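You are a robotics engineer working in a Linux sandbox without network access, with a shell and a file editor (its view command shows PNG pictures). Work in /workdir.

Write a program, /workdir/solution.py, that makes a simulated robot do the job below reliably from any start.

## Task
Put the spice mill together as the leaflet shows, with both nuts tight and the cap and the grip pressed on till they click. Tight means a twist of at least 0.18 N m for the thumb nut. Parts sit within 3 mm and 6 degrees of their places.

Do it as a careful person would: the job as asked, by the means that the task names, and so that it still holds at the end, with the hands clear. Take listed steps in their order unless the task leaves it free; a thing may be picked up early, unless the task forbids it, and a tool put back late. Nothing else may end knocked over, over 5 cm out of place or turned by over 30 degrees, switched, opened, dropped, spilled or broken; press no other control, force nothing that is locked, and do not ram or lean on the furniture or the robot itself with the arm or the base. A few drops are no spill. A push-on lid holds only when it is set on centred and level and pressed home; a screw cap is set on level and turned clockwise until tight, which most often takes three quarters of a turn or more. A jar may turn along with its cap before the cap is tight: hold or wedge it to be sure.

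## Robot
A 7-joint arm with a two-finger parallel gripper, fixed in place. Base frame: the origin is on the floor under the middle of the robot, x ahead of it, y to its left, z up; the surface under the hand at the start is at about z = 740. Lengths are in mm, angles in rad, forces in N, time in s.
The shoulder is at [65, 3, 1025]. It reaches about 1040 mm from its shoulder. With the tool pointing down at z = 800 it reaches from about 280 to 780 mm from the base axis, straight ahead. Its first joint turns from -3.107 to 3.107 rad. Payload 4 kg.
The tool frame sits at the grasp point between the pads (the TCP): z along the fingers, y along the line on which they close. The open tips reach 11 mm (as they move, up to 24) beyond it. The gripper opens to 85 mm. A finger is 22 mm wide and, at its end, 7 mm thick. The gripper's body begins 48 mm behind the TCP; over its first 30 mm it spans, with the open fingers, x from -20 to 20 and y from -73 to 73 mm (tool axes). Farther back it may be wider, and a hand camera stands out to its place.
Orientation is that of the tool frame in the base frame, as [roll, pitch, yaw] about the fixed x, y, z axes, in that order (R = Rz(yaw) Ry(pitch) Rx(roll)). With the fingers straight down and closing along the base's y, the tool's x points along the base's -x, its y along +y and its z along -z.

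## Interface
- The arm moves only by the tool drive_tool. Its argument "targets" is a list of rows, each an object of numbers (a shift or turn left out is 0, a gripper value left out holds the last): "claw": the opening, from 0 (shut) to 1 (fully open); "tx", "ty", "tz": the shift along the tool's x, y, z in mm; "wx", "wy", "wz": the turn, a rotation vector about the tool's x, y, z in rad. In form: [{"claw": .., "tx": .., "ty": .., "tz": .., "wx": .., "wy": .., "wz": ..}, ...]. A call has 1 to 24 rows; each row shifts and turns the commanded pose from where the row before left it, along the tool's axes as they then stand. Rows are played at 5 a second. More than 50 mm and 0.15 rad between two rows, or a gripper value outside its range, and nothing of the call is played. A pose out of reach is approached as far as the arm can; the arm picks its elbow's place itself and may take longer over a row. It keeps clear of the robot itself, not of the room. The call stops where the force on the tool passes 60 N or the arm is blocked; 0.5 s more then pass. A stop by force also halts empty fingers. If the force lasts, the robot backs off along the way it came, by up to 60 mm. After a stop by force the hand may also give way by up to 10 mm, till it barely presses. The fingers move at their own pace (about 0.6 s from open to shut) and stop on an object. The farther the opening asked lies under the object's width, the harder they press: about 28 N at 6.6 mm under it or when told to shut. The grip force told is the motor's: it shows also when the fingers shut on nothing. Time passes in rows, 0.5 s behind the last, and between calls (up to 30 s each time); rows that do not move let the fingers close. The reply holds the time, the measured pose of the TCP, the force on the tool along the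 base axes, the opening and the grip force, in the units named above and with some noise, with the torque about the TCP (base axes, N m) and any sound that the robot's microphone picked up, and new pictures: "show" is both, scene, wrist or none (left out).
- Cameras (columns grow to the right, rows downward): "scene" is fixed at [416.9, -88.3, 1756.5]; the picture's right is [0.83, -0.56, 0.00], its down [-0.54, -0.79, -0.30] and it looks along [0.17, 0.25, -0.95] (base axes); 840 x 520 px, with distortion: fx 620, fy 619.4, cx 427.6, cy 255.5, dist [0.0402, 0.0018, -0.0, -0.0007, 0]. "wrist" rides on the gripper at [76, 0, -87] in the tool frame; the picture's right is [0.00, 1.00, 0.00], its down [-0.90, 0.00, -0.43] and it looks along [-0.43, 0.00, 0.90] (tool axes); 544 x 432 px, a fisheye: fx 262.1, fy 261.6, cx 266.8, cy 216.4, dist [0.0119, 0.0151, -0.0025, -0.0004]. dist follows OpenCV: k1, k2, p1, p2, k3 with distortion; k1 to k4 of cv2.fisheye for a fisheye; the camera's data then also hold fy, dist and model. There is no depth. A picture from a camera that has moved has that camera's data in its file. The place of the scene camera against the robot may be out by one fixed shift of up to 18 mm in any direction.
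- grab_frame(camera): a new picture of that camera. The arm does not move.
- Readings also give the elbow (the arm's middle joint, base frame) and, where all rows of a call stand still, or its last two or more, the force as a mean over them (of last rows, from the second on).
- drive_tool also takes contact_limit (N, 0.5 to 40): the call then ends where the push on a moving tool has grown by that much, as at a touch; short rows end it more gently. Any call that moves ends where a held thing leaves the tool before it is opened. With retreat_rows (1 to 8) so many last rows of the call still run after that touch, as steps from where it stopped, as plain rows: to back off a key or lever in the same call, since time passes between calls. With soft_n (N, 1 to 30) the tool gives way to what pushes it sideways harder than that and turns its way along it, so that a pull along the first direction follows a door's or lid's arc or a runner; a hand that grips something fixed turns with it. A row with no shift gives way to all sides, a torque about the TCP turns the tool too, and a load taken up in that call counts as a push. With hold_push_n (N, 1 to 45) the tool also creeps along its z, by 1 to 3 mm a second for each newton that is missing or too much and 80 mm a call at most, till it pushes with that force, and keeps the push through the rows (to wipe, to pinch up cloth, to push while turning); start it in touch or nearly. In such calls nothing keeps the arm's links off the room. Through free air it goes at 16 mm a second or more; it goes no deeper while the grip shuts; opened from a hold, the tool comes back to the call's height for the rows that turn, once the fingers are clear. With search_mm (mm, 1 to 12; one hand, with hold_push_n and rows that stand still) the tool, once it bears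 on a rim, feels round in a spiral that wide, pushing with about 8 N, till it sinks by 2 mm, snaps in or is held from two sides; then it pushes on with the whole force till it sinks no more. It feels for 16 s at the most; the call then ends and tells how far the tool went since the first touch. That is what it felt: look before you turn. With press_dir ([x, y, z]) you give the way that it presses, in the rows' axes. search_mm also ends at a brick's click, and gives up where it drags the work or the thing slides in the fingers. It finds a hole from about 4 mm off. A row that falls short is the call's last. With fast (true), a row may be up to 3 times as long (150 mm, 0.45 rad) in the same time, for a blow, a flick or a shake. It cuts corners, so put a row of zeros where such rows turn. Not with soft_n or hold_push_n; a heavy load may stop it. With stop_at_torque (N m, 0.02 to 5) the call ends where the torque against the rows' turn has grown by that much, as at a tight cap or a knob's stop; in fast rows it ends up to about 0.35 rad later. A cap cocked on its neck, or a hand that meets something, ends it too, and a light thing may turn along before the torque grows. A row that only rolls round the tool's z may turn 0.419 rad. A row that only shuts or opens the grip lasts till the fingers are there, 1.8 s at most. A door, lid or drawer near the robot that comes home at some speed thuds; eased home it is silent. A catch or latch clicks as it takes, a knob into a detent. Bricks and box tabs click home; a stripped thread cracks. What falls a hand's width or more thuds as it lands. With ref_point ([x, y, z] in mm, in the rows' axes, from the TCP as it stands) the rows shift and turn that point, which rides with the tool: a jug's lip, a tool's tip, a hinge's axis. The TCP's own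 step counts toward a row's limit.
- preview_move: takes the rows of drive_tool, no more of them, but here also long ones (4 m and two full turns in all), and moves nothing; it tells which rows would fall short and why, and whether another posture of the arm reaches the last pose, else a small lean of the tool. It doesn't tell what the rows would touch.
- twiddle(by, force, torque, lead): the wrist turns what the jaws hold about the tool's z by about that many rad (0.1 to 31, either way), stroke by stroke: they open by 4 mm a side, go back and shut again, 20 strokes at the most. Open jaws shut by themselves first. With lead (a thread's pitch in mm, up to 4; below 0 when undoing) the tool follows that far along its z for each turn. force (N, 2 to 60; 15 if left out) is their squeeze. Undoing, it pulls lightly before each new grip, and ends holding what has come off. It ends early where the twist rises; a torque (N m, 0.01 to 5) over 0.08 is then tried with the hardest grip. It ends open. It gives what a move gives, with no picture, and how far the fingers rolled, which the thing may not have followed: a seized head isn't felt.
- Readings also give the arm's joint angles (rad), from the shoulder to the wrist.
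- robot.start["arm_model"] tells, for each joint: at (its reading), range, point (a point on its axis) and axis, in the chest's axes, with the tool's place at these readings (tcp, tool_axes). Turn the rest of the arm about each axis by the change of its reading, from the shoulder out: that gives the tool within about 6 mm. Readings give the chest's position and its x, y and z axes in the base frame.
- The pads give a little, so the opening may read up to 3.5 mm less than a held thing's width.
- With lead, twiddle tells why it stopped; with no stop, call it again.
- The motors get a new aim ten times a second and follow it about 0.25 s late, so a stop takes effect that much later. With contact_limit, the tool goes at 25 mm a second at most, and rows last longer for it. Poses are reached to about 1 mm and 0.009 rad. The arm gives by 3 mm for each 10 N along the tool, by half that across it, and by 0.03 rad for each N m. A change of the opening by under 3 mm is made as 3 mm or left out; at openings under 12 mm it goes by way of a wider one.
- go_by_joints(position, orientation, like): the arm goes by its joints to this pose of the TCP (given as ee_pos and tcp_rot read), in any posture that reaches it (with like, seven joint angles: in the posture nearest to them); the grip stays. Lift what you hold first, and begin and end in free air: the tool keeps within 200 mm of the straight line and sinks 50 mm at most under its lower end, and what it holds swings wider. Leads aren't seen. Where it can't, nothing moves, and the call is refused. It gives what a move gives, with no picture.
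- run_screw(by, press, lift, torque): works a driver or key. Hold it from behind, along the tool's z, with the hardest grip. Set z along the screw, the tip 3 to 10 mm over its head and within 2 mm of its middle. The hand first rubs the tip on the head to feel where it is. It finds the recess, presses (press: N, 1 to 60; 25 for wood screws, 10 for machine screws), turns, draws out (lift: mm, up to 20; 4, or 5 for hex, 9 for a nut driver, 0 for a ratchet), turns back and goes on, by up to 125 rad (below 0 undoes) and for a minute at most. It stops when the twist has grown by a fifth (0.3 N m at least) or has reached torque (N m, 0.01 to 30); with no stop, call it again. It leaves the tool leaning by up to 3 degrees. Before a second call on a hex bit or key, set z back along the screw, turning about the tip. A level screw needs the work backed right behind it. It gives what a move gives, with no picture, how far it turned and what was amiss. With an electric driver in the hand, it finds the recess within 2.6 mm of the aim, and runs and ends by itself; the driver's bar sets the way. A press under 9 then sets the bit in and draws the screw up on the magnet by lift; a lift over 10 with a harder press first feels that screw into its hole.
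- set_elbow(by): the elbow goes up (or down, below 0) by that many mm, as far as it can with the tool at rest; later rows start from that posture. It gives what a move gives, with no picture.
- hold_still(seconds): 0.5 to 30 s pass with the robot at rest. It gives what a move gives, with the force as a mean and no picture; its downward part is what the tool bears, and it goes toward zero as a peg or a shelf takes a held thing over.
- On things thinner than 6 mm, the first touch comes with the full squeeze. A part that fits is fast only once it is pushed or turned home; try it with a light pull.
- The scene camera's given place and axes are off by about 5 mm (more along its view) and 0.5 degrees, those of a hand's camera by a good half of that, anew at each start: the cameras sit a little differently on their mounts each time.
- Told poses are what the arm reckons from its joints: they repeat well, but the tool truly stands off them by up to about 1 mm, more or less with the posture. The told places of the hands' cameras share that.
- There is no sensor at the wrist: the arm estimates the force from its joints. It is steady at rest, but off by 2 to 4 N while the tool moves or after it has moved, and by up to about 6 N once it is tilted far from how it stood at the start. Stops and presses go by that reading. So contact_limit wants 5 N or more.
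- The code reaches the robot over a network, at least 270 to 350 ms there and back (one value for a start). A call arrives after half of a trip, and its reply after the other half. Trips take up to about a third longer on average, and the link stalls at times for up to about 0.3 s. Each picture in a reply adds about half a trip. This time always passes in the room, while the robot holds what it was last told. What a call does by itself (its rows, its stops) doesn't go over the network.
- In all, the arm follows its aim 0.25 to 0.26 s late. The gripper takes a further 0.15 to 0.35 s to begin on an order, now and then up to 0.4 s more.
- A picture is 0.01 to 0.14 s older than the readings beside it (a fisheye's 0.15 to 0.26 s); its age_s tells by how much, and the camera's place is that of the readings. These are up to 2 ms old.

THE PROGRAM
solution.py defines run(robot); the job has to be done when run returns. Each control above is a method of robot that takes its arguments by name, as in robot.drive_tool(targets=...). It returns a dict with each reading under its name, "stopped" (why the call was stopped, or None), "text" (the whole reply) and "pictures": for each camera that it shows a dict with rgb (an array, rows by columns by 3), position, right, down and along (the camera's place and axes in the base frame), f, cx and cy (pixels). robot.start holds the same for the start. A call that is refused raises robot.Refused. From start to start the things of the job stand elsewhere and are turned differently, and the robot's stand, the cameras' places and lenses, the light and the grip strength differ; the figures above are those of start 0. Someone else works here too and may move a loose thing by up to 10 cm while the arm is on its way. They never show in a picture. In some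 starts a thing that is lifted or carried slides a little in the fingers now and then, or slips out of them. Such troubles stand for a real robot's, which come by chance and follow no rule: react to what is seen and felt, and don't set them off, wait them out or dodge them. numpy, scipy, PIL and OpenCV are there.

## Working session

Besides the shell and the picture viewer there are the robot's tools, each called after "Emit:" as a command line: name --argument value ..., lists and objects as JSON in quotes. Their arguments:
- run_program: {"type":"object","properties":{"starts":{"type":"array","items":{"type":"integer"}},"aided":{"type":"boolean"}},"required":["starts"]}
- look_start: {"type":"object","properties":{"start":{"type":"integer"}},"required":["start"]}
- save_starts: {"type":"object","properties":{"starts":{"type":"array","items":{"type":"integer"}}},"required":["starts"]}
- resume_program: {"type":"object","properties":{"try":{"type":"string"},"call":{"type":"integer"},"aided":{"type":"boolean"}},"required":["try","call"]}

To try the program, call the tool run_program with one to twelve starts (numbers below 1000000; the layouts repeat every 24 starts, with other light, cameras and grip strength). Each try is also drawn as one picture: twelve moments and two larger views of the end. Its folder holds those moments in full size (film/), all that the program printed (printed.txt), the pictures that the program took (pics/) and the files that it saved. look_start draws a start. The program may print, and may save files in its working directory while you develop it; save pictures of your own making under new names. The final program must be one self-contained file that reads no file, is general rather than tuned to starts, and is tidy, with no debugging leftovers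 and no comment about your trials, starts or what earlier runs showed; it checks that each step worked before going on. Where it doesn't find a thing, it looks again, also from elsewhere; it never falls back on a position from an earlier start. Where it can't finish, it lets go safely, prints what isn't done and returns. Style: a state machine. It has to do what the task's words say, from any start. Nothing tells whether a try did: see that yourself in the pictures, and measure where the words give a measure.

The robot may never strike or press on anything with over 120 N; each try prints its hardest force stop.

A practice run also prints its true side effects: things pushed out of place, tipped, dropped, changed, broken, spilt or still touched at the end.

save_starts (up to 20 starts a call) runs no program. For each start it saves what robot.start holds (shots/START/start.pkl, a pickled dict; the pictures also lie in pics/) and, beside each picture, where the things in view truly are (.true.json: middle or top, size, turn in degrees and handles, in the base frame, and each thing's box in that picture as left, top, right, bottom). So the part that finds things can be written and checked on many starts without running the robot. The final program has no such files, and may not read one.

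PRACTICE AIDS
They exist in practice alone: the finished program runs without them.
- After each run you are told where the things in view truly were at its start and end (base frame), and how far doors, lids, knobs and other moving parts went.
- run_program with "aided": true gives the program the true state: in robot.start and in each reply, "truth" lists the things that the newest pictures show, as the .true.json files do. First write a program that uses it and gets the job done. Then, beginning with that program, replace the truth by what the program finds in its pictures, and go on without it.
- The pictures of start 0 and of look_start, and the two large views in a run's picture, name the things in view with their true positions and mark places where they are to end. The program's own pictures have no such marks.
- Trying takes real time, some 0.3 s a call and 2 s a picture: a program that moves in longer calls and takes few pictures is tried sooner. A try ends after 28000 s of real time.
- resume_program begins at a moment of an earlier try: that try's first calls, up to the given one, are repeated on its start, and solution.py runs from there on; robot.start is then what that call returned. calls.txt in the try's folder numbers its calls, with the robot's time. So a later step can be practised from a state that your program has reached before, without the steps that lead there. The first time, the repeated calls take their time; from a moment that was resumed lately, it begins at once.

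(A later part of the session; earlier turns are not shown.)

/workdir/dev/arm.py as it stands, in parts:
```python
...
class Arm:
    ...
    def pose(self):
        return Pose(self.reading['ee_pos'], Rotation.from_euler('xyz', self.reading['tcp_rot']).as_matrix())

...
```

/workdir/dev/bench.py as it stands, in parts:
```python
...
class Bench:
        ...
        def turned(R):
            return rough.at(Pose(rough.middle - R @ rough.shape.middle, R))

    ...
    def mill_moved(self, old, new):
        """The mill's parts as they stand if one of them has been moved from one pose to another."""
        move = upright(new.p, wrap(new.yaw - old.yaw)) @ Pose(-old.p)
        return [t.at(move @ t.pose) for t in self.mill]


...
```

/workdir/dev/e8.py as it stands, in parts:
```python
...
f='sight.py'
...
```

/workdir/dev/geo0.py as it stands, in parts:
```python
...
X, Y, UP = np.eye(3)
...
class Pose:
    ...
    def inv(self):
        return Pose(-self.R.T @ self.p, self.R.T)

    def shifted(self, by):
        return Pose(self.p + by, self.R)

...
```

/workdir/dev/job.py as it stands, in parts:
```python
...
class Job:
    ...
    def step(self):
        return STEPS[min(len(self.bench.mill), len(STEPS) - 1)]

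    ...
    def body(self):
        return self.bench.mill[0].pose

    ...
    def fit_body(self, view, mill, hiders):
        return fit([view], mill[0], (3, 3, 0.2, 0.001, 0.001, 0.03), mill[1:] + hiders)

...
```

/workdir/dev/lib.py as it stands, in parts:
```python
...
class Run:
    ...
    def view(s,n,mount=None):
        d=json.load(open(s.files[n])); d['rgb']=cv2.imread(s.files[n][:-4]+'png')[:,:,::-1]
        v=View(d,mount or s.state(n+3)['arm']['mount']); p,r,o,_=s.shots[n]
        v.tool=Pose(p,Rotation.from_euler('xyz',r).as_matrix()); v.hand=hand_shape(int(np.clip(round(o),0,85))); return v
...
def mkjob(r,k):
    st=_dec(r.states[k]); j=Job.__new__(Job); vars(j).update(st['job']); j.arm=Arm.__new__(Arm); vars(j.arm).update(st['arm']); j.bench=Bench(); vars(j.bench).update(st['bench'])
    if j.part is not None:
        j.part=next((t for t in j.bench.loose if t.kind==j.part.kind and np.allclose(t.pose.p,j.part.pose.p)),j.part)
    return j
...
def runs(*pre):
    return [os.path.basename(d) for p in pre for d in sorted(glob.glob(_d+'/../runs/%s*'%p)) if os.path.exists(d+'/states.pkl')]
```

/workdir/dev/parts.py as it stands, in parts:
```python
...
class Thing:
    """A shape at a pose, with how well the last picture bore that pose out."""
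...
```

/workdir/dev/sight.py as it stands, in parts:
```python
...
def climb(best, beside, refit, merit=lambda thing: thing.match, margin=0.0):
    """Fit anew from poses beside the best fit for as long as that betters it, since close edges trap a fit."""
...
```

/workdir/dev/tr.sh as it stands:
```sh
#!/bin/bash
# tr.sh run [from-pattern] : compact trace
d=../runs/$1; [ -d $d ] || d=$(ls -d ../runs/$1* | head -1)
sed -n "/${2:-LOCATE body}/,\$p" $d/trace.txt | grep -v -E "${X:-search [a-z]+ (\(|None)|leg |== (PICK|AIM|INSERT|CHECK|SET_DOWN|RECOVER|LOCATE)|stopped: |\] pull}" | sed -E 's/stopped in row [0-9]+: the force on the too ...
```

Emit:
run_program --starts '[244,245,246,247,248,249,250,251]'

```text
start 244: the program ran to its end; ended at 1070 s after 265 calls; force stops 0; side effects: none; picture: runs/030_start244/film.png
truly, at the start (base frame, mm): spice mill body middle [602.0, -21.0, 792.0], turned -74.0 degrees; spice catcher middle [665.0, 297.0, 762.0], turned -96.0 degrees; mill deck middle [756.0, 247.0, 756.0], turned -96.0 degrees; grinding ring middle [569.0, 206.0, 755.0], turned -96.0 degrees; grinding spindle middle [653.0, 188.0, 805.0], turned -96.0 degrees; brass hopper middle [760.0, -278.0, 767.0], turned -86.0 degrees; hopper cover middle [666.0, -225.0, 750.0], turned -86.0 degrees; red collar middle [672.0, -305.0, 750.0], turned -86.0 degrees; crank arm middle [495.0, -369.0, 751.0], turned 91.0 degrees; thumb nut middle [584.0, 345.0, 752.0], turned -96.0 degrees; thumb nut middle [577.0, 284.0, 752.0], turned -96.0 degrees; spindle cap middle [676.0, -365.0, 753.0], turned -86.0 degrees; crank grip middle [590.0, -376.0, 758.0], turned 101.0 degrees; teal mill tray middle [665.0, 257.0, 749.0], turned -96.0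 degrees
truly, at the end (base frame, mm): spice mill body middle [552.0, -15.0, 792.0], turned -92.0 degrees; spice catcher middle [539.0, -14.0, 771.0], turned -91.0 degrees; mill deck middle [553.0, -15.0, 821.0], turned -92.0 degrees; grinding ring middle [552.0, -15.0, 822.0], turned -113.0 degrees; brass hopper middle [552.0, -15.0, 854.0], turned -92.0 degrees; hopper cover middle [552.0, -15.0, 881.0], turned -47.0 degrees; red collar middle [552.0, -15.0, 891.0], turned -69.0 degrees; crank arm middle [551.0, -53.0, 905.0], turned -92.0 degrees; thumb nut middle [550.0, -83.0, 843.0], turned 153.0 degrees; thumb nut middle [554.0, 53.0, 843.0], turned 180.0 degrees; spindle cap middle [552.0, -15.0, 915.0], turned -37.0 degrees; crank grip middle [549.0, -91.0, 920.0], turned -170.0 degrees; teal mill tray middle [665.0, 257.0, 749.0], turned -96.0 degrees; blue mill tray middle [668.0, -285.0, 746.0], turned -86.0 degrees
The mill is put together.

start 245: the program ran to its end; ended at 988 s after 230 calls; force stops 0; side effects: none; picture: runs/030_start245/film.png
truly, at the start (base frame, mm): spice mill body middle [612.0, -139.0, 792.0], turned -153.0 degrees; spice catcher middle [661.0, 185.0, 762.0], turned -95.0 degrees; mill deck middle [753.0, 138.0, 756.0], turned -95.0 degrees; grinding ring middle [567.0, 93.0, 755.0], turned -95.0 degrees; grinding spindle middle [651.0, 76.0, 805.0], turned -95.0 degrees; brass hopper middle [744.0, -370.0, 767.0], turned -90.0 degrees; hopper cover middle [654.0, -310.0, 750.0], turned -90.0 degrees; red collar middle [654.0, -390.0, 750.0], turned -90.0 degrees; crank arm middle [562.0, -329.0, 756.0], turned -90.0 degrees; thumb nut middle [579.0, 232.0, 752.0], turned -95.0 degrees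; thumb nut middle [574.0, 170.0, 752.0], turned -95.0 degrees; spindle cap middle [654.0, -450.0, 753.0], turned -90.0 degrees; crank grip middle [623.0, -456.0, 758.0], turned 54.0 degrees
truly, at the end (base frame, mm): spice mill body middle [543.0, -112.0, 792.0], turned -103.0 degrees; spice catcher middle [532.0, -109.0, 771.0], turned -103.0 degrees; mill deck middle [544.0, -111.0, 821.0], turned -103.0 degrees; grinding ring middle [544.0, -112.0, 822.0], turned -113.0 degrees; brass hopper middle [543.0, -112.0, 854.0], turned -102.0 degrees; hopper cover middle [543.0, -112.0, 881.0], turned -69.0 degrees; red collar middle [543.0, -112.0, 891.0], turned -78.0 degrees; crank arm middle [535.0, -149.0, 905.0], turned -102.0 degrees; thumb nut middle [528.0, -178.0, 843.0], turned 131.0 degrees; thumb nut middle [558.0, -46.0, 843.0], turned -160.0 degrees; spindle cap middle [543.0, -113.0, 915.0], turned -124.0 degrees; crank grip middle [527.0, -187.0, 920.0], turned 86.0 degrees; teal mill tray middle [662.0, 145.0, 749.0], turned -95.0 degrees; blue mill tray middle [652.0, -370.0, 746.0], turned -90.0 degrees
The mill is put together.

start 246: the program ran to its end; ended at 1169 s after 284 calls; force stops 0; side effects: none; picture: runs/030_start246/film.png
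truly, at the start (base frame, mm): spice mill body middle [644.0, -65.0, 792.0], turned 2.0 degrees; spice catcher middle [659.0, 296.0, 762.0], turned -95.0 degrees; mill deck middle [752.0, 248.0, 756.0], turned -95.0 degrees; grinding ring middle [565.0, 204.0, 755.0], turned -95.0 degrees; grinding spindle middle [649.0, 187.0, 805.0], turned -95.0 degrees; brass hopper middle [744.0, -270.0, 767.0], turned -90.0 degrees; hopper cover middle [654.0, -210.0, 750.0], turned -90.0 degrees; red collar middle [654.0, -290.0, 750.0], turned -90.0 degrees; crank arm middle [524.0, -431.0, 751.0], turned -139.0 degrees; thumb nut middle [577.0, 343.0, 752.0], turned -95.0 degrees; thumb nut middle [572.0, 281.0, 752.0], turned -95.0 degrees; spindle cap middle [654.0, -350.0, 753.0], turned -90.0 degrees; crank grip middle [614.0, -419.0, 753.0], turned -65.0 degrees; teal mill tray middle [660.0, 256.0, 749.0], turned -95.0 degrees
truly, at the end (base frame, mm): spice mill body middle [557.0, -6.0, 792.0], turned -91.0 degrees; spice catcher middle [545.0, -6.0, 771.0], turned -91.0 degrees; mill deck middle [557.0, -6.0, 821.0], turned -91.0 degrees; grinding ring middle [558.0, -6.0, 822.0], turned -112.0 degrees; brass hopper middle [557.0, -5.0, 854.0], turned -91.0 degrees; hopper cover middle [558.0, -5.0, 881.0], turned -49.0 degrees; red collar middle [558.0, -5.0, 891.0], turned -71.0 degrees; crank arm middle [558.0, -42.0, 906.0], turned -91.0 degrees; thumb nut middle [556.0, -74.0, 843.0], turned 167.0 degrees; thumb nut middle [557.0, 62.0, 843.0], turned 169.0 degrees; spindle cap middle [558.0, -5.0, 915.0], turned -30.0 degrees; crank grip middle [558.0, -81.0, 920.0], turned -124.0 degrees; blue mill tray middle [652.0, -270.0, 746.0], turned -90.0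 degrees; teal mill tray middle [660.0, 256.0, 749.0], turned -95.0 degrees
red collar: it does not go in
red collar: it does not go in
The mill is put together.

start 247: the program ran to its end; ended at 1059 s after 244 calls; force stops 0; side effects: none; picture: runs/030_start247/film.png
truly, at the start (base frame, mm): spice mill body middle [684.0, -18.0, 792.0], turned 164.0 degrees; spice catcher middle [668.0, 259.0, 762.0], turned -92.0 degrees; mill deck middle [762.0, 215.0, 756.0], turned -92.0 degrees; grinding ring middle [578.0, 162.0, 755.0], turned -92.0 degrees; grinding spindle middle [662.0, 149.0, 805.0], turned -92.0 degrees; brass hopper middle [744.0, -270.0, 767.0], turned -90.0 degrees; hopper cover middle [654.0, -210.0, 750.0], turned -90.0 degrees; red collar middle [654.0, -290.0, 750.0], turned -90.0 degrees; crank arm middle [572.0, -277.0, 756.0], turned -73.0 degrees; thumb nut middle [584.0, 302.0, 752.0], turned -92.0 degrees; thumb nut middle [581.0, 240.0, 752.0], turned -92.0 degrees; spindle cap middle [654.0, -350.0, 753.0], turned -90.0 degrees; crank grip middle [483.0, -322.0, 753.0], turned 141.0 degrees
truly, at the end (base frame, mm): spice mill body middle [562.0, -21.0, 792.0], turned -92.0 degrees; spice catcher middle [549.0, -20.0, 771.0], turned -92.0 degrees; mill deck middle [562.0, -21.0, 821.0], turned -92.0 degrees; grinding ring middle [562.0, -21.0, 822.0], turned -112.0 degrees; brass hopper middle [562.0, -21.0, 854.0], turned -92.0 degrees; hopper cover middle [562.0, -21.0, 881.0], turned -53.0 degrees; red collar middle [562.0, -21.0, 891.0], turned -64.0 degrees; crank arm middle [560.0, -60.0, 905.0], turned -93.0 degrees; thumb nut middle [559.0, -88.0, 843.0], turned 149.0 degrees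; thumb nut middle [565.0, 47.0, 843.0], turned -151.0 degrees; spindle cap middle [562.0, -22.0, 915.0], turned -39.0 degrees; crank grip middle [558.0, -98.0, 919.0], turned 69.0 degrees; teal mill tray middle [670.0, 219.0, 749.0], turned -92.0 degrees; blue mill tray middle [652.0, -270.0, 746.0], turned -90.0 degrees
The mill is put together.

start 248: the program ran to its end; ended at 1072 s after 258 calls; force stops 0; side effects: none; picture: runs/030_start248/film.png
truly, at the start (base frame, mm): spice mill body middle [607.0, 89.0, 792.0], turned 9.0 degrees; spice catcher middle [669.0, 387.0, 762.0], turned -94.0 degrees; mill deck middle [763.0, 341.0, 756.0], turned -94.0 degrees; grinding ring middle [577.0, 293.0, 755.0], turned -94.0 degrees; grinding spindle middle [661.0, 278.0, 805.0], turned -94.0 degrees; brass hopper middle [762.0, -166.0, 767.0], turned -86.0 degrees; hopper cover middle [668.0, -112.0, 750.0], turned -86.0 degrees; red collar middle [673.0, -192.0, 750.0], turned -86.0 degrees; crank arm middle [591.0, -157.0, 756.0], turned -56.0 degrees; thumb nut middle [587.0, 433.0, 752.0], turned -94.0 degrees; thumb nut middle [582.0, 371.0, 752.0], turned -94.0 degrees; spindle cap middle [677.0, -252.0, 753.0], turned -86.0 degrees; crank grip middle [485.0, -98.0, 753.0], turned 114.0 degrees; blue mill tray middle [670.0, -172.0, 746.0], turned -86.0 degrees; tea towel middle [442.0, -499.0, 764.0], its own corners [[556.0, -515.0, 741.0], [463.0, -470.0, 741.0], [323.0, -545.0, 741.0], [390.0, -458.0, 741.0]], 19% lying open
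truly, at the end (base frame, mm): spice mill body middle [555.0, 91.0, 792.0], turned -80.0 degrees; spice catcher middle [543.0, 89.0, 771.0], turned -80.0 degrees; mill deck middle [556.0, 92.0, 821.0], turned -80.0 degrees; grinding ring middle [556.0, 92.0, 822.0], turned -109.0 degrees; brass hopper middle [556.0, 91.0, 854.0], turned -80.0 degrees; hopper cover middle [556.0, 91.0, 881.0], turned -45.0 degrees; red collar middle [556.0, 91.0, 891.0], turned -58.0 degrees; crank arm middle [564.0, 54.0, 905.0], turned -78.0 degrees; thumb nut middle [543.0, 158.0, 843.0], turned 176.0 degrees; thumb nut middle [568.0, 25.0, 843.0], turned -154.0 degrees; spindle cap middle [556.0, 90.0, 915.0], turned -22.0 degrees; crank grip middle [572.0, 16.0, 919.0], turned 4.0 degrees; blue mill tray middle [670.0, -172.0, 746.0], turned -86.0 degrees; teal mill tray middle [671.0, 347.0, 749.0], turned -94.0 degrees
crank arm: the fingers did not close on it
The mill is put together.

start 249: the program ran to its end; ended at 1035 s after 245 calls; force stops 0; side effects: none; picture: runs/030_start249/film.png
truly, at the start (base frame, mm): spice mill body middle [574.0, -469.0, 792.0], turned -150.0 degrees; spice catcher middle [770.0, -245.0, 762.0], turned -135.0 degrees; mill deck middle [810.0, -341.0, 756.0], turned -135.0 degrees; grinding ring middle [639.0, -255.0, 755.0], turned -135.0 degrees; grinding spindle middle [692.0, -322.0, 805.0], turned -135.0 degrees; brass hopper middle [441.0, -682.0, 767.0], turned -135.0 degrees; hopper cover middle [420.0, -576.0, 750.0], turned -135.0 degrees; red collar middle [363.0, -632.0, 750.0], turned -135.0 degrees; crank arm middle [322.0, -560.0, 756.0], turned -146.0 degrees; thumb nut middle [738.0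, -156.0, 752.0], turned -135.0 degrees; thumb nut middle [694.0, -200.0, 752.0], turned -135.0 degrees; spindle cap middle [321.0, -675.0, 753.0], turned -135.0 degrees; crank grip middle [255.0, -516.0, 753.0], turned -10.0 degrees; blue mill tray middle [376.0, -617.0, 746.0], turned -135.0 degrees
truly, at the end (base frame, mm): spice mill body middle [442.0, -318.0, 792.0], turned -129.0 degrees; spice catcher middle [434.0, -310.0, 771.0], turned -129.0 degrees; mill deck middle [442.0, -318.0, 821.0], turned -130.0 degrees; grinding ring middle [443.0, -319.0, 822.0], turned -159.0 degrees; brass hopper middle [443.0, -318.0, 854.0], turned -129.0 degrees; hopper cover middle [443.0, -318.0, 881.0], turned -86.0 degrees; red collar middle [443.0, -318.0, 891.0], turned -108.0 degrees; crank arm middle [420.0, -348.0, 905.0], turned -128.0 degrees; thumb nut middle [399.0, -370.0, 843.0], turned 125.0 degrees; thumb nut middle [486.0, -265.0, 843.0], turned 173.0 degrees; spindle cap middle [443.0, -318.0, 915.0], turned -78.0 degrees; crank grip middle [396.0, -378.0, 920.0], turned 0.0 degrees; blue mill tray middle [376.0, -617.0, 746.0], turned -135.0 degrees; teal mill tray middle [745.0, -276.0, 749.0], turned -135.0 degrees
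The mill is put together.

start 250: the program ran to its end; ended at 1087 s after 268 calls; force stops 0; side effects: none; picture: runs/030_start250/film.png
truly, at the start (base frame, mm): spice mill body middle [681.0, -11.0, 792.0], turned -31.0 degrees; spice catcher middle [651.0, 280.0, 762.0], turned -83.0 degrees; mill deck middle [752.0, 253.0, 756.0], turned -83.0 degrees; grinding ring middle [579.0, 170.0, 755.0], turned -83.0 degrees; grinding spindle middle [665.0, 171.0, 805.0], turned -83.0 degrees; brass hopper middle [744.0, -270.0, 767.0], turned -90.0 degrees; hopper cover middle [654.0, -210.0, 750.0], turned -90.0 degrees; red collar middle [654.0, -290.0, 750.0], turned -90.0 degrees; crank arm middle [562.0, -229.0, 756.0], turned -90.0 degrees; thumb nut middle [561.0, 309.0, 752.0], turned -83.0 degrees; thumb nut middle [569.0, 247.0, 752.0], turned -83.0 degrees; spindle cap middle [654.0, -350.0, 753.0], turned -90.0 degrees; crank grip middle [579.0, -455.0, 753.0], turned -31.0 degrees; teal mill tray middle [661.0, 241.0, 749.0], turned -83.0 degrees
truly, at the end (base frame, mm): spice mill body middle [557.0, -6.0, 792.0], turned -91.0 degrees; spice catcher middle [543.0, -6.0, 771.0], turned -91.0 degrees; mill deck middle [557.0, -7.0, 821.0], turned -92.0 degrees; grinding ring middle [558.0, -7.0, 822.0], turned -112.0 degrees; brass hopper middle [558.0, -7.0, 854.0], turned -91.0 degrees; hopper cover middle [559.0, -7.0, 881.0], turned -50.0 degrees; red collar middle [559.0, -7.0, 891.0], turned -68.0 degrees; crank arm middle [558.0, -45.0, 905.0], turned -92.0 degrees; thumb nut middle [556.0, -74.0, 843.0], turned 173.0 degrees; thumb nut middle [558.0, 62.0, 843.0], turned -148.0 degrees; spindle cap middle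 [559.0, -8.0, 915.0], turned -34.0 degrees; crank grip middle [557.0, -84.0, 919.0], turned -102.0 degrees; teal mill tray middle [661.0, 241.0, 749.0], turned -83.0 degrees; blue mill tray middle [652.0, -270.0, 746.0], turned -90.0 degrees
deck: stopped in row 16: the held thing left the tool; the commanded pose is now the measured one
grinding ring: it is not home
grinding ring: it is not home
The mill is put together.

start 251: the program ran to its end; ended at 1440 s after 404 calls; force stops 0; side effects: none; picture: runs/030_start251/film.png
truly, at the start (base frame, mm): spice mill body middle [608.0, -87.0, 792.0], turned -166.0 degrees; spice catcher middle [640.0, 204.0, 762.0], turned -82.0 degrees; mill deck middle [741.0, 179.0, 756.0], turned -82.0 degrees; grinding ring middle [570.0, 93.0, 755.0], turned -82.0 degrees; grinding spindle middle [655.0, 95.0, 805.0], turned -82.0 degrees; brass hopper middle [744.0, -370.0, 767.0], turned -90.0 degrees; hopper cover middle [654.0, -310.0, 750.0], turned -90.0 degrees; red collar middle [654.0, -390.0, 750.0], turned -90.0 degrees; crank arm middle [606.0, -557.0, 751.0], turned -120.0 degrees; thumb nut middle [550.0, 232.0, 752.0], turned -82.0 degrees; thumb nut middle [559.0, 170.0, 752.0], turned -82.0 degrees; spindle cap middle [654.0, -450.0, 753.0], turned -90.0 degrees; crank grip middle [540.0, -419.0, 759.0], turned 2.0 degrees; teal mill tray middle [650.0, 165.0, 749.0], turned -82.0 degrees
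truly, at the end (base frame, mm): spice mill body middle [552.0, -101.0, 792.0], turned -102.0 degrees; spice catcher middle [540.0, -98.0, 771.0], turned -102.0 degrees; mill deck middle [552.0, -101.0, 821.0], turned -102.0 degrees; grinding ring middle [552.0, -101.0, 822.0], turned -137.0 degrees; grinding spindle middle [552.0, -102.0, 856.0], turned -93.0 degrees; brass hopper middle [552.0, -101.0, 854.0], turned -103.0 degrees; hopper cover middle [552.0, -101.0, 881.0], turned -67.0 degrees; red collar middle [552.0, -101.0, 891.0], turned -74.0 degrees; crank arm middle [405.0, -248.0, 751.0], turned -124.0 degrees; thumb nut middle [538.0, -168.0, 843.0], turned 157.0 degrees; thumb nut middle [566.0, -35.0, 843.0], turned -136.0 degrees; spindle cap middle [654.0, -450.0, 753.0], turned -90.0 degrees; crank grip middle [540.0, -416.0, 759.0], turned 92.0 degrees; blue mill tray middle [652.0, -370.0, 746.0], turned -90.0 degrees
crank arm: it is not home
crank arm: something is in its way
crank arm: something is in its way
crank arm: something is in its way
crank arm: something is in its way
crank arm: something is in its way
crank arm: something is in its way
crank arm: something is in its way
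crank arm: something is in its way
crank arm: something is in its way
crank arm: something is in its way
crank arm: something is in its way
crank arm: it does not go in
Not done: crank arm, spindle cap, crank grip
```

```bash
cd /workdir/dev; W=170 X='search [a-z]+ (\(|None)|== (PICK|AIM|INSERT|CHECK|SET_DOWN|RECOVER|LOCATE)|stopped: |novel' ./tr.sh 030_start251 "LOCATE crank arm" | head -50; echo; W=170 ./tr.sh 030_start246 "LOCATE red" | head -12; echo;  W=170 ./tr.sh 030_start250 "LOCATE grinding" | head -26
```

```text
[172] square -1.34 0.65
[173] close [604.47 -556.73 750.99] [-1.24 0.58 0. ] -120.00 0.00 0.69
[173] grasp [581.23 -585.37 777.49] ([-0.21 -0.21 0. ], 0.06) 23.80 True ([-0.27 -0.14 0. ], -0.08)
[175] leg 8 [0.94 -0.7 0.67] (2.30, 0.10, 0.30)
[176] leg 0 [0.07 -0.03 -0.59] (0.60, -1.00, 0.00)
[177] closed [0.08 0. -0.49] 5.70 41.40 (0.70, -1.10, 0.10)
[179] load [-0.32 0.67 0.25] [-0.01 0.01 0. ] 0.71
[181] down 0.31 (1.70, 0.10, 0.50)
[184] square -3.02 0.61
[184] == EXAMINE crank arm t=864
[187] examined 3 [417.49 -495.85 751. ] [0.04 -0.83 -0.2 ] -137.05 0.00 0.71
[187] grasp [444.59 -470.62 765.54] ([-0. -0. 0.], 1.64) 39.80 False ([0. 0. 0.], 1.52)
[189] leg 8 [0.31 -0.38 0.46] (1.40, -0.30, -1.70)
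[190] leg 0 [-0.79 -0.38 0.16] (1.30, -0.30, -0.40)
[191] closed [0.76 0. 0.46] 22.10 42.60 (1.40, -0.30, -0.30)
[194] load [-0.18 -0.44 -0.15] [0. -0. -0.01] 0.75
[194] mill [549.89 -99.79 739.79] [-0.58 0.97 0.04] -0.23 0.69
[194] guide [0.66 0.49 168.39] 0.20 0.71
[196] leg 28 [1.11 0.42 -0.49] (0.90, -0.80, -0.10)
[197] leg 23 [-0.39 -0.18 -0.09] (0.50, 1.10, -0.40)
[199] in 0.51 [0.52 0.26 156.31] (1.20, 0.80, 0.10) None
[202] mill [549.6 -99.64 739.81] [-0.28 0.15 0.01] 0.04 0.89
[202] check [0.46 0.53 162.05] 1.51 0.13 0.58 (0.50, 0.57, 0.58, 0.45, 0.29, 0.29)
[202] SETBACK it is not home 
[205] square 2.66 0.09
[205] == EXAMINE crank arm t=928
[208] examined 3 [542.02 -138.09 903.33] [-0.74 -1.35 -8.94] -101.69 7.70 0.75
[208] grasp [549.7 -101.57 924.31] ([0. 0.01 0. ], 1.57) 39.80 False ([-0.13 0.02 0. ], 1.61)
[210] leg 8 [-0.26 -0.22 -0.41] (1.40, 0.60, 0.60)
[211] leg 0 [0.1 -0.33 0.19] (0.70, -0.30, 2.00)
[212] closed [0.36 -0. 0.59] 22.10 42.90 (2.30, -0.20, 2.20)
[214] load [-0.49 -0.73 -0.03] [-0. -0. -0.] 0.70
[214] mill [549.63 -99.41 739.82] [0.03 0.23 0.02] 0.08 0.71
[214] guide [0.36 -0.26 168.38] 0.21 0.41
[216] leg 28 [0.57 0.22 4.05] (0.10, 1.10, 4.00)
[218] leg 23 [1.87 0.12 8.95] (1.10, 1.20, -0.10)
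[218] SETBACK something is in its way 
[221] load [0.08 0.14 -1.47] [-0. 0. -0.] 0.75
[223] down 1.41 (0.70, 0.00, 1.00)
[226] square -1.14 0.61
[226] == EXAMINE crank arm t=986
[229] examined 3 [408.01 -348.26 751. ] [-0.41 0.25 -1.43] -128.13 0.00 0.74
[229] grasp [430.87 -319.13 765.54] ([0. 0. 0.], 1.62) 39.80 False ([0. 0. 0.], 1.55)
[231] leg 8 [0.23 -0.57 -0.54] (0.50, -0.70, -0.60)
[232] leg 0 [-0.27 0.23 0.16] (0.60, 0.70, 0.00)
[233] closed [-0.08 0. 0.36] 22.10 42.90 (0.50, 0.70, 0.10)
[235] load [-0.65 -0.45 -0.23] [0. -0.01 -0.01] 0.70
[235] mill [549.01 -99.61 739.79] [-0.62 -0.2 -0.03] 0.03 0.74
[235] guide [0.26 -0.21 168.38] 0.23 0.44
[240] leg 28 [-1.09 0.12 4.92] (0.90, 1.00, 0.40)

[157] close [653.07 -289.68 749.43] [-1. 1.29 -0.01] 4.10 0.00 0.70
[157] grasp [653.07 -289.68 770.04] ([-0. 0. 0.], 0.00) 41.80 False ([-0. 0. 0.], -0.00)
[161] closed [-0.17 0. 0.86] 22.40 23.20 (1.80, 0.70, 1.70)
[163] load [-0.5 -0.05 -5.6 ] [-0. 0. 0.] 0.57
[163] mill [556.7 -6.64 739.79] [0.98 0.2 0.02] -0.06 0.85
[163] guide [-0.69 -0.44 168.46] 179.78 0.60
[168] in 3.60 [-0.92 -0.48 149.4 ] (0.50, 0.70, 2.00) TOUCH
[169] search [0.6, 2.0, 0.0] [-2.87 0.09 149.5 ]
[171] in 3.70 [-2.61 -0. 149.5 ] (0.80, 0.90, 0.70) TOUCH
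[171] SETBACK it does not go in 
[174] load [0.12 0.31 0.06] [0. 0. -0.] 0.57
[174] mill [557.08 -6.76 739.8 ] [0.39 -0.12 0.01] 0.05 0.89

[53] close [579.88 169.71 754.85] [0.02 -0.21 0.21] -3.12 0.01 0.81
[53] grasp [579.88 169.72 776.44] ([-0. -0. 0.], 0.15) 72 False ([0. 0. 0.], 0.00)
[57] closed [0.21 -0. 0.56] 53.10 31.80 (1.30, 0.90, 1.50)
[59] load [-0.42 0.04 0.07] [-0. -0. -0.] 0.62
[59] mill [557.13 -10.12 740.07] [-0.26 0.65 -0.04] -0.04 0.48
[59] guide [0.04 -0.04 81.8 ] 0.22 0.46
[64] in 10.02 [-0.67 -0.19 81.81] (0.90, 1.00, 1.10) TOUCH
[65] search [-2.2, 4.0, -10.0] SANK [-4.35 -2.07 71.71]
[67] mill [556.92 -9.99 740.07] [-0.22 0.13 -0.01] 0.20 0.48
[67] check [-0.5 -0.14 71.82] 0.16 59.86 0.21 (0.21, 0.22, 0.16, 0.13, 0.12)
[67] SETBACK it is not home 
[69] == EXAMINE grinding ring t=225
[72] examined 3 [555.46 -5.34 821.86] [-1.68 4.84 -0.01] -30.09 0.39 0.67
[72] novel 1.00 0.98
[72] grasp [555.49 -5.41 843.52] ([0. -0. 0.], 0.01) 72 False ([0. -0.01 0. ], 0.00)
[76] closed [0.09 0. 0.88] 52.80 32.00 (1.70, 0.90, 2.70)
[78] load [-0.2 -0.02 0.43] [-0. -0.01 -0. ] 0.61
[78] mill [557.26 -9.95 740.07] [0.34 0.04 -0. ] -0.16 0.51
[78] guide [-0.23 -0.68 81.65] 0.11 0.48
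[83] in 9.46 [-0.21 -0.37 81.27] (0.70, 0.10, 1.20) TOUCH
[84] search [0.6, 3.8, -9.9] SANK [-4.05 -0.2 71.57]
[86] mill [557.48 -9.56 740.05] [0.22 0.39 -0.01] 0.09 0.50
[86] check [0.12 -0.51 71.74] 0.35 59.91 0.20 (0.20, 0.17, 0.13, 0.12, 0.11)
[86] SETBACK it is not home 
[88] == EXAMINE grinding ring t=280
[91] examined 3 [557.71 -5.87 821.81] [1.08 3.86 -0.06] -33.64 0.55 0.64
```

```bash
cd /workdir/dev; W=150 ./tr.sh 030_start250 "LOCATE deck" | grep -E "mill|SETBACK|examined|check|in " | head -24; cat > t46.py <<'E'
from lib import *
import sys
# see_mill with neighbours: where does it differ from the plain fit?
for name in runs(*sys.argv[1:]):
    r=Run(name); ks=list(r.states); ms=[]
    for i,k in enumerate(ks[:-1]):
        if k[1] not in('AIM','CHECK'): continue
        j=mkjob(r,k); ns=[n for n in r.files if k[0]<=n<=ks[i+1][0]]
        if not ns or not j.bench.mill or abs(np.linalg.det(j.body.R)-1)>1e-2: continue
        v=r.view(max(ns)); j2=mkjob(r,ks[i+1])
        if k[1]=='AIM':
            if j2.held is None: continue
            hid=[Thing(j.step.kind,v.tool@j2.held)]
        else: hid=[Thing(j.step.kind,j.seat)]
        b=j.bench; f=j.fit_body(v,b.mill,hid); ms.append(f.match)
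        if f.match<0.66:
            t=time.time()
            def beside(t): return [t.pose.shifted(t.pose.R@d) for d in [(x,0,0) for x in(-6,-3,3,6)]+[(0,y,0) for y in(-6,-3,3,6)]]+[t.pose.turned(UP*a) for a in(-0.05,0.05)]
            g=climb(f,beside,lambda p:j.fit_body(v,b.mill_moved(j.body,p),hid),margin=0.03)
            if g is not f: print(name,max(ns),k[1],j.step.kind,'%.2f -> %.2f'%(f.match,g.match),f.pose.inv()(g.pose.p),'%.2f'%math.degrees(g.pose.yaw-f.pose.yaw),'%.1fs'%(time.time()-t),flush=True)
    print(name,'min %.2f'%min(ms),'n<0.66:',sum(m<0.66 for m in ms),flush=True)
E
(timeout 560 python t46.py 030  > o1.txt 2>&1 &  timeout 560 python t46.py 029 026_start227 > o2.txt 2>&1; wait); cat o1.txt; cat o2.txt
```

```text
[44] mill [556.46 -11.25 740.1 ] [-0.34 0.38 -0.04] 0.03 0.77
[48] SETBACK stopped in row 16: the held thing left the tool; the commanded pose is now the measured one 
[52] mill [557.39 -10.76 740.12] [0.93 0.49 0.01] 0.26 0.59
[52] check [0.28 -0.02 69.9 ] 1.23 0.02 0.40 (0.40, 0.38, 0.23, 0.24, 0.20, 0.19)
[59] mill [557.13 -10.12 740.07] [-0.26 0.65 -0.04] -0.04 0.48
[64] in 10.02 [-0.67 -0.19 81.81] (0.90, 1.00, 1.10) TOUCH
[67] mill [556.92 -9.99 740.07] [-0.22 0.13 -0.01] 0.20 0.48
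[67] check [-0.5 -0.14 71.82] 0.16 59.86 0.21 (0.21, 0.22, 0.16, 0.13, 0.12)
[67] SETBACK it is not home 
[72] examined 3 [555.46 -5.34 821.86] [-1.68 4.84 -0.01] -30.09 0.39 0.67
[78] mill [557.26 -9.95 740.07] [0.34 0.04 -0. ] -0.16 0.51
[83] in 9.46 [-0.21 -0.37 81.27] (0.70, 0.10, 1.20) TOUCH
[86] mill [557.48 -9.56 740.05] [0.22 0.39 -0.01] 0.09 0.50
[86] check [0.12 -0.51 71.74] 0.35 59.91 0.20 (0.20, 0.17, 0.13, 0.12, 0.11)
[86] SETBACK it is not home 
[91] examined 3 [557.71 -5.87 821.81] [1.08 3.86 -0.06] -33.64 0.55 0.64
[98] mill [557.67 -9.65 740.05] [0.19 -0.09 -0.01] -0.09 0.59
[104] in 11.51 [-0.44 0.43 67.52] (1.90, 0.10, 0.90) TOUCH
[107] mill [557.59 -6.51 740.04] [-0.08 3.14 -0.01] -0.11 0.72
[107] check [-0.47 0.05 55.91] 0.09 0.05 0.68 (0.68, 0.60, 0.47, 0.46, 0.45, 0.43)
[115] mill [557.45 -6.02 740.02] [-0.14 0.48 -0.02] 0.22 0.87
[120] in 0.42 [-0.24 0.85 92.22] (-0.50, 0.70, 1.10) TOUCH
[122] mill [557.43 -5.84 739.99] [-0.02 0.19 -0.03] -0.09 0.80
[122] check [0.96 0.46 92.3 ] 0.58 -0.25 0.58 (0.58, 0.57, 0.33, 0.27, 0.19, 0.12)
030_start244 133 AIM nut 0.66 -> 0.74 [ 0.08 -0.02 -0.04] 0.03 2.1s
030_start244 min 0.60 n<0.66: 3
030_start245 140 CHECK nut 0.63 -> 0.67 [-0.01  0.03 -0.04] -0.04 1.1s
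030_start245 min 0.56 n<0.66: 5
030_start246 min 0.62 n<0.66: 1
030_start247 min 0.61 n<0.66: 2
030_start248 min 0.55 n<0.66: 4
030_start249 50 CHECK deck 0.61 -> 0.68 [-0.06  0.2  -0.01] -0.35 2.1s
030_start249 180 AIM arm 0.52 -> 0.66 [-0.14 -3.01 -0.01] -0.67 3.1s
030_start249 min 0.52 n<0.66: 3
030_start250 52 CHECK deck 0.59 -> 0.74 [-4.86 -0.02 -0.02] 0.05 2.0s
030_start250 59 AIM ring 0.48 -> 0.66 [-4.04  0.03 -0.1 ] 0.08 2.0s
030_start250 67 CHECK ring 0.48 -> 0.70 [-4.07  0.02  0.02] 0.08 2.0s
030_start250 78 AIM ring 0.51 -> 0.67 [-4.24  0.14 -0.07] 0.12 1.9s
030_start250 86 CHECK ring 0.50 -> 0.67 [-3.78 -0.24 -0.11] 0.15 1.9s
030_start250 98 AIM spindle 0.59 -> 0.68 [-3.62 -0.05 -0.03] 0.04 1.9s
030_start250 min 0.48 n<0.66: 7
030_start251 min 0.61 n<0.66: 1
029_start236 min 0.62 n<0.66: 2
029_start237 min 0.57 n<0.66: 3
029_start238 min 0.60 n<0.66: 2
029_start239 min 0.62 n<0.66: 3
029_start240 min 0.61 n<0.66: 4
029_start241 119 CHECK nut 0.58 -> 0.78 [0.01 0.04 0.02] -0.01 2.1s
029_start241 min 0.58 n<0.66: 3
029_start242 min 0.60 n<0.66: 1
029_start243 177 AIM arm 0.62 -> 0.68 [ 0.06 -3.53  0.01] 0.43 2.2s
029_start243 min 0.62 n<0.66: 3
026_start227 min 0.57 n<0.66: 3
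```

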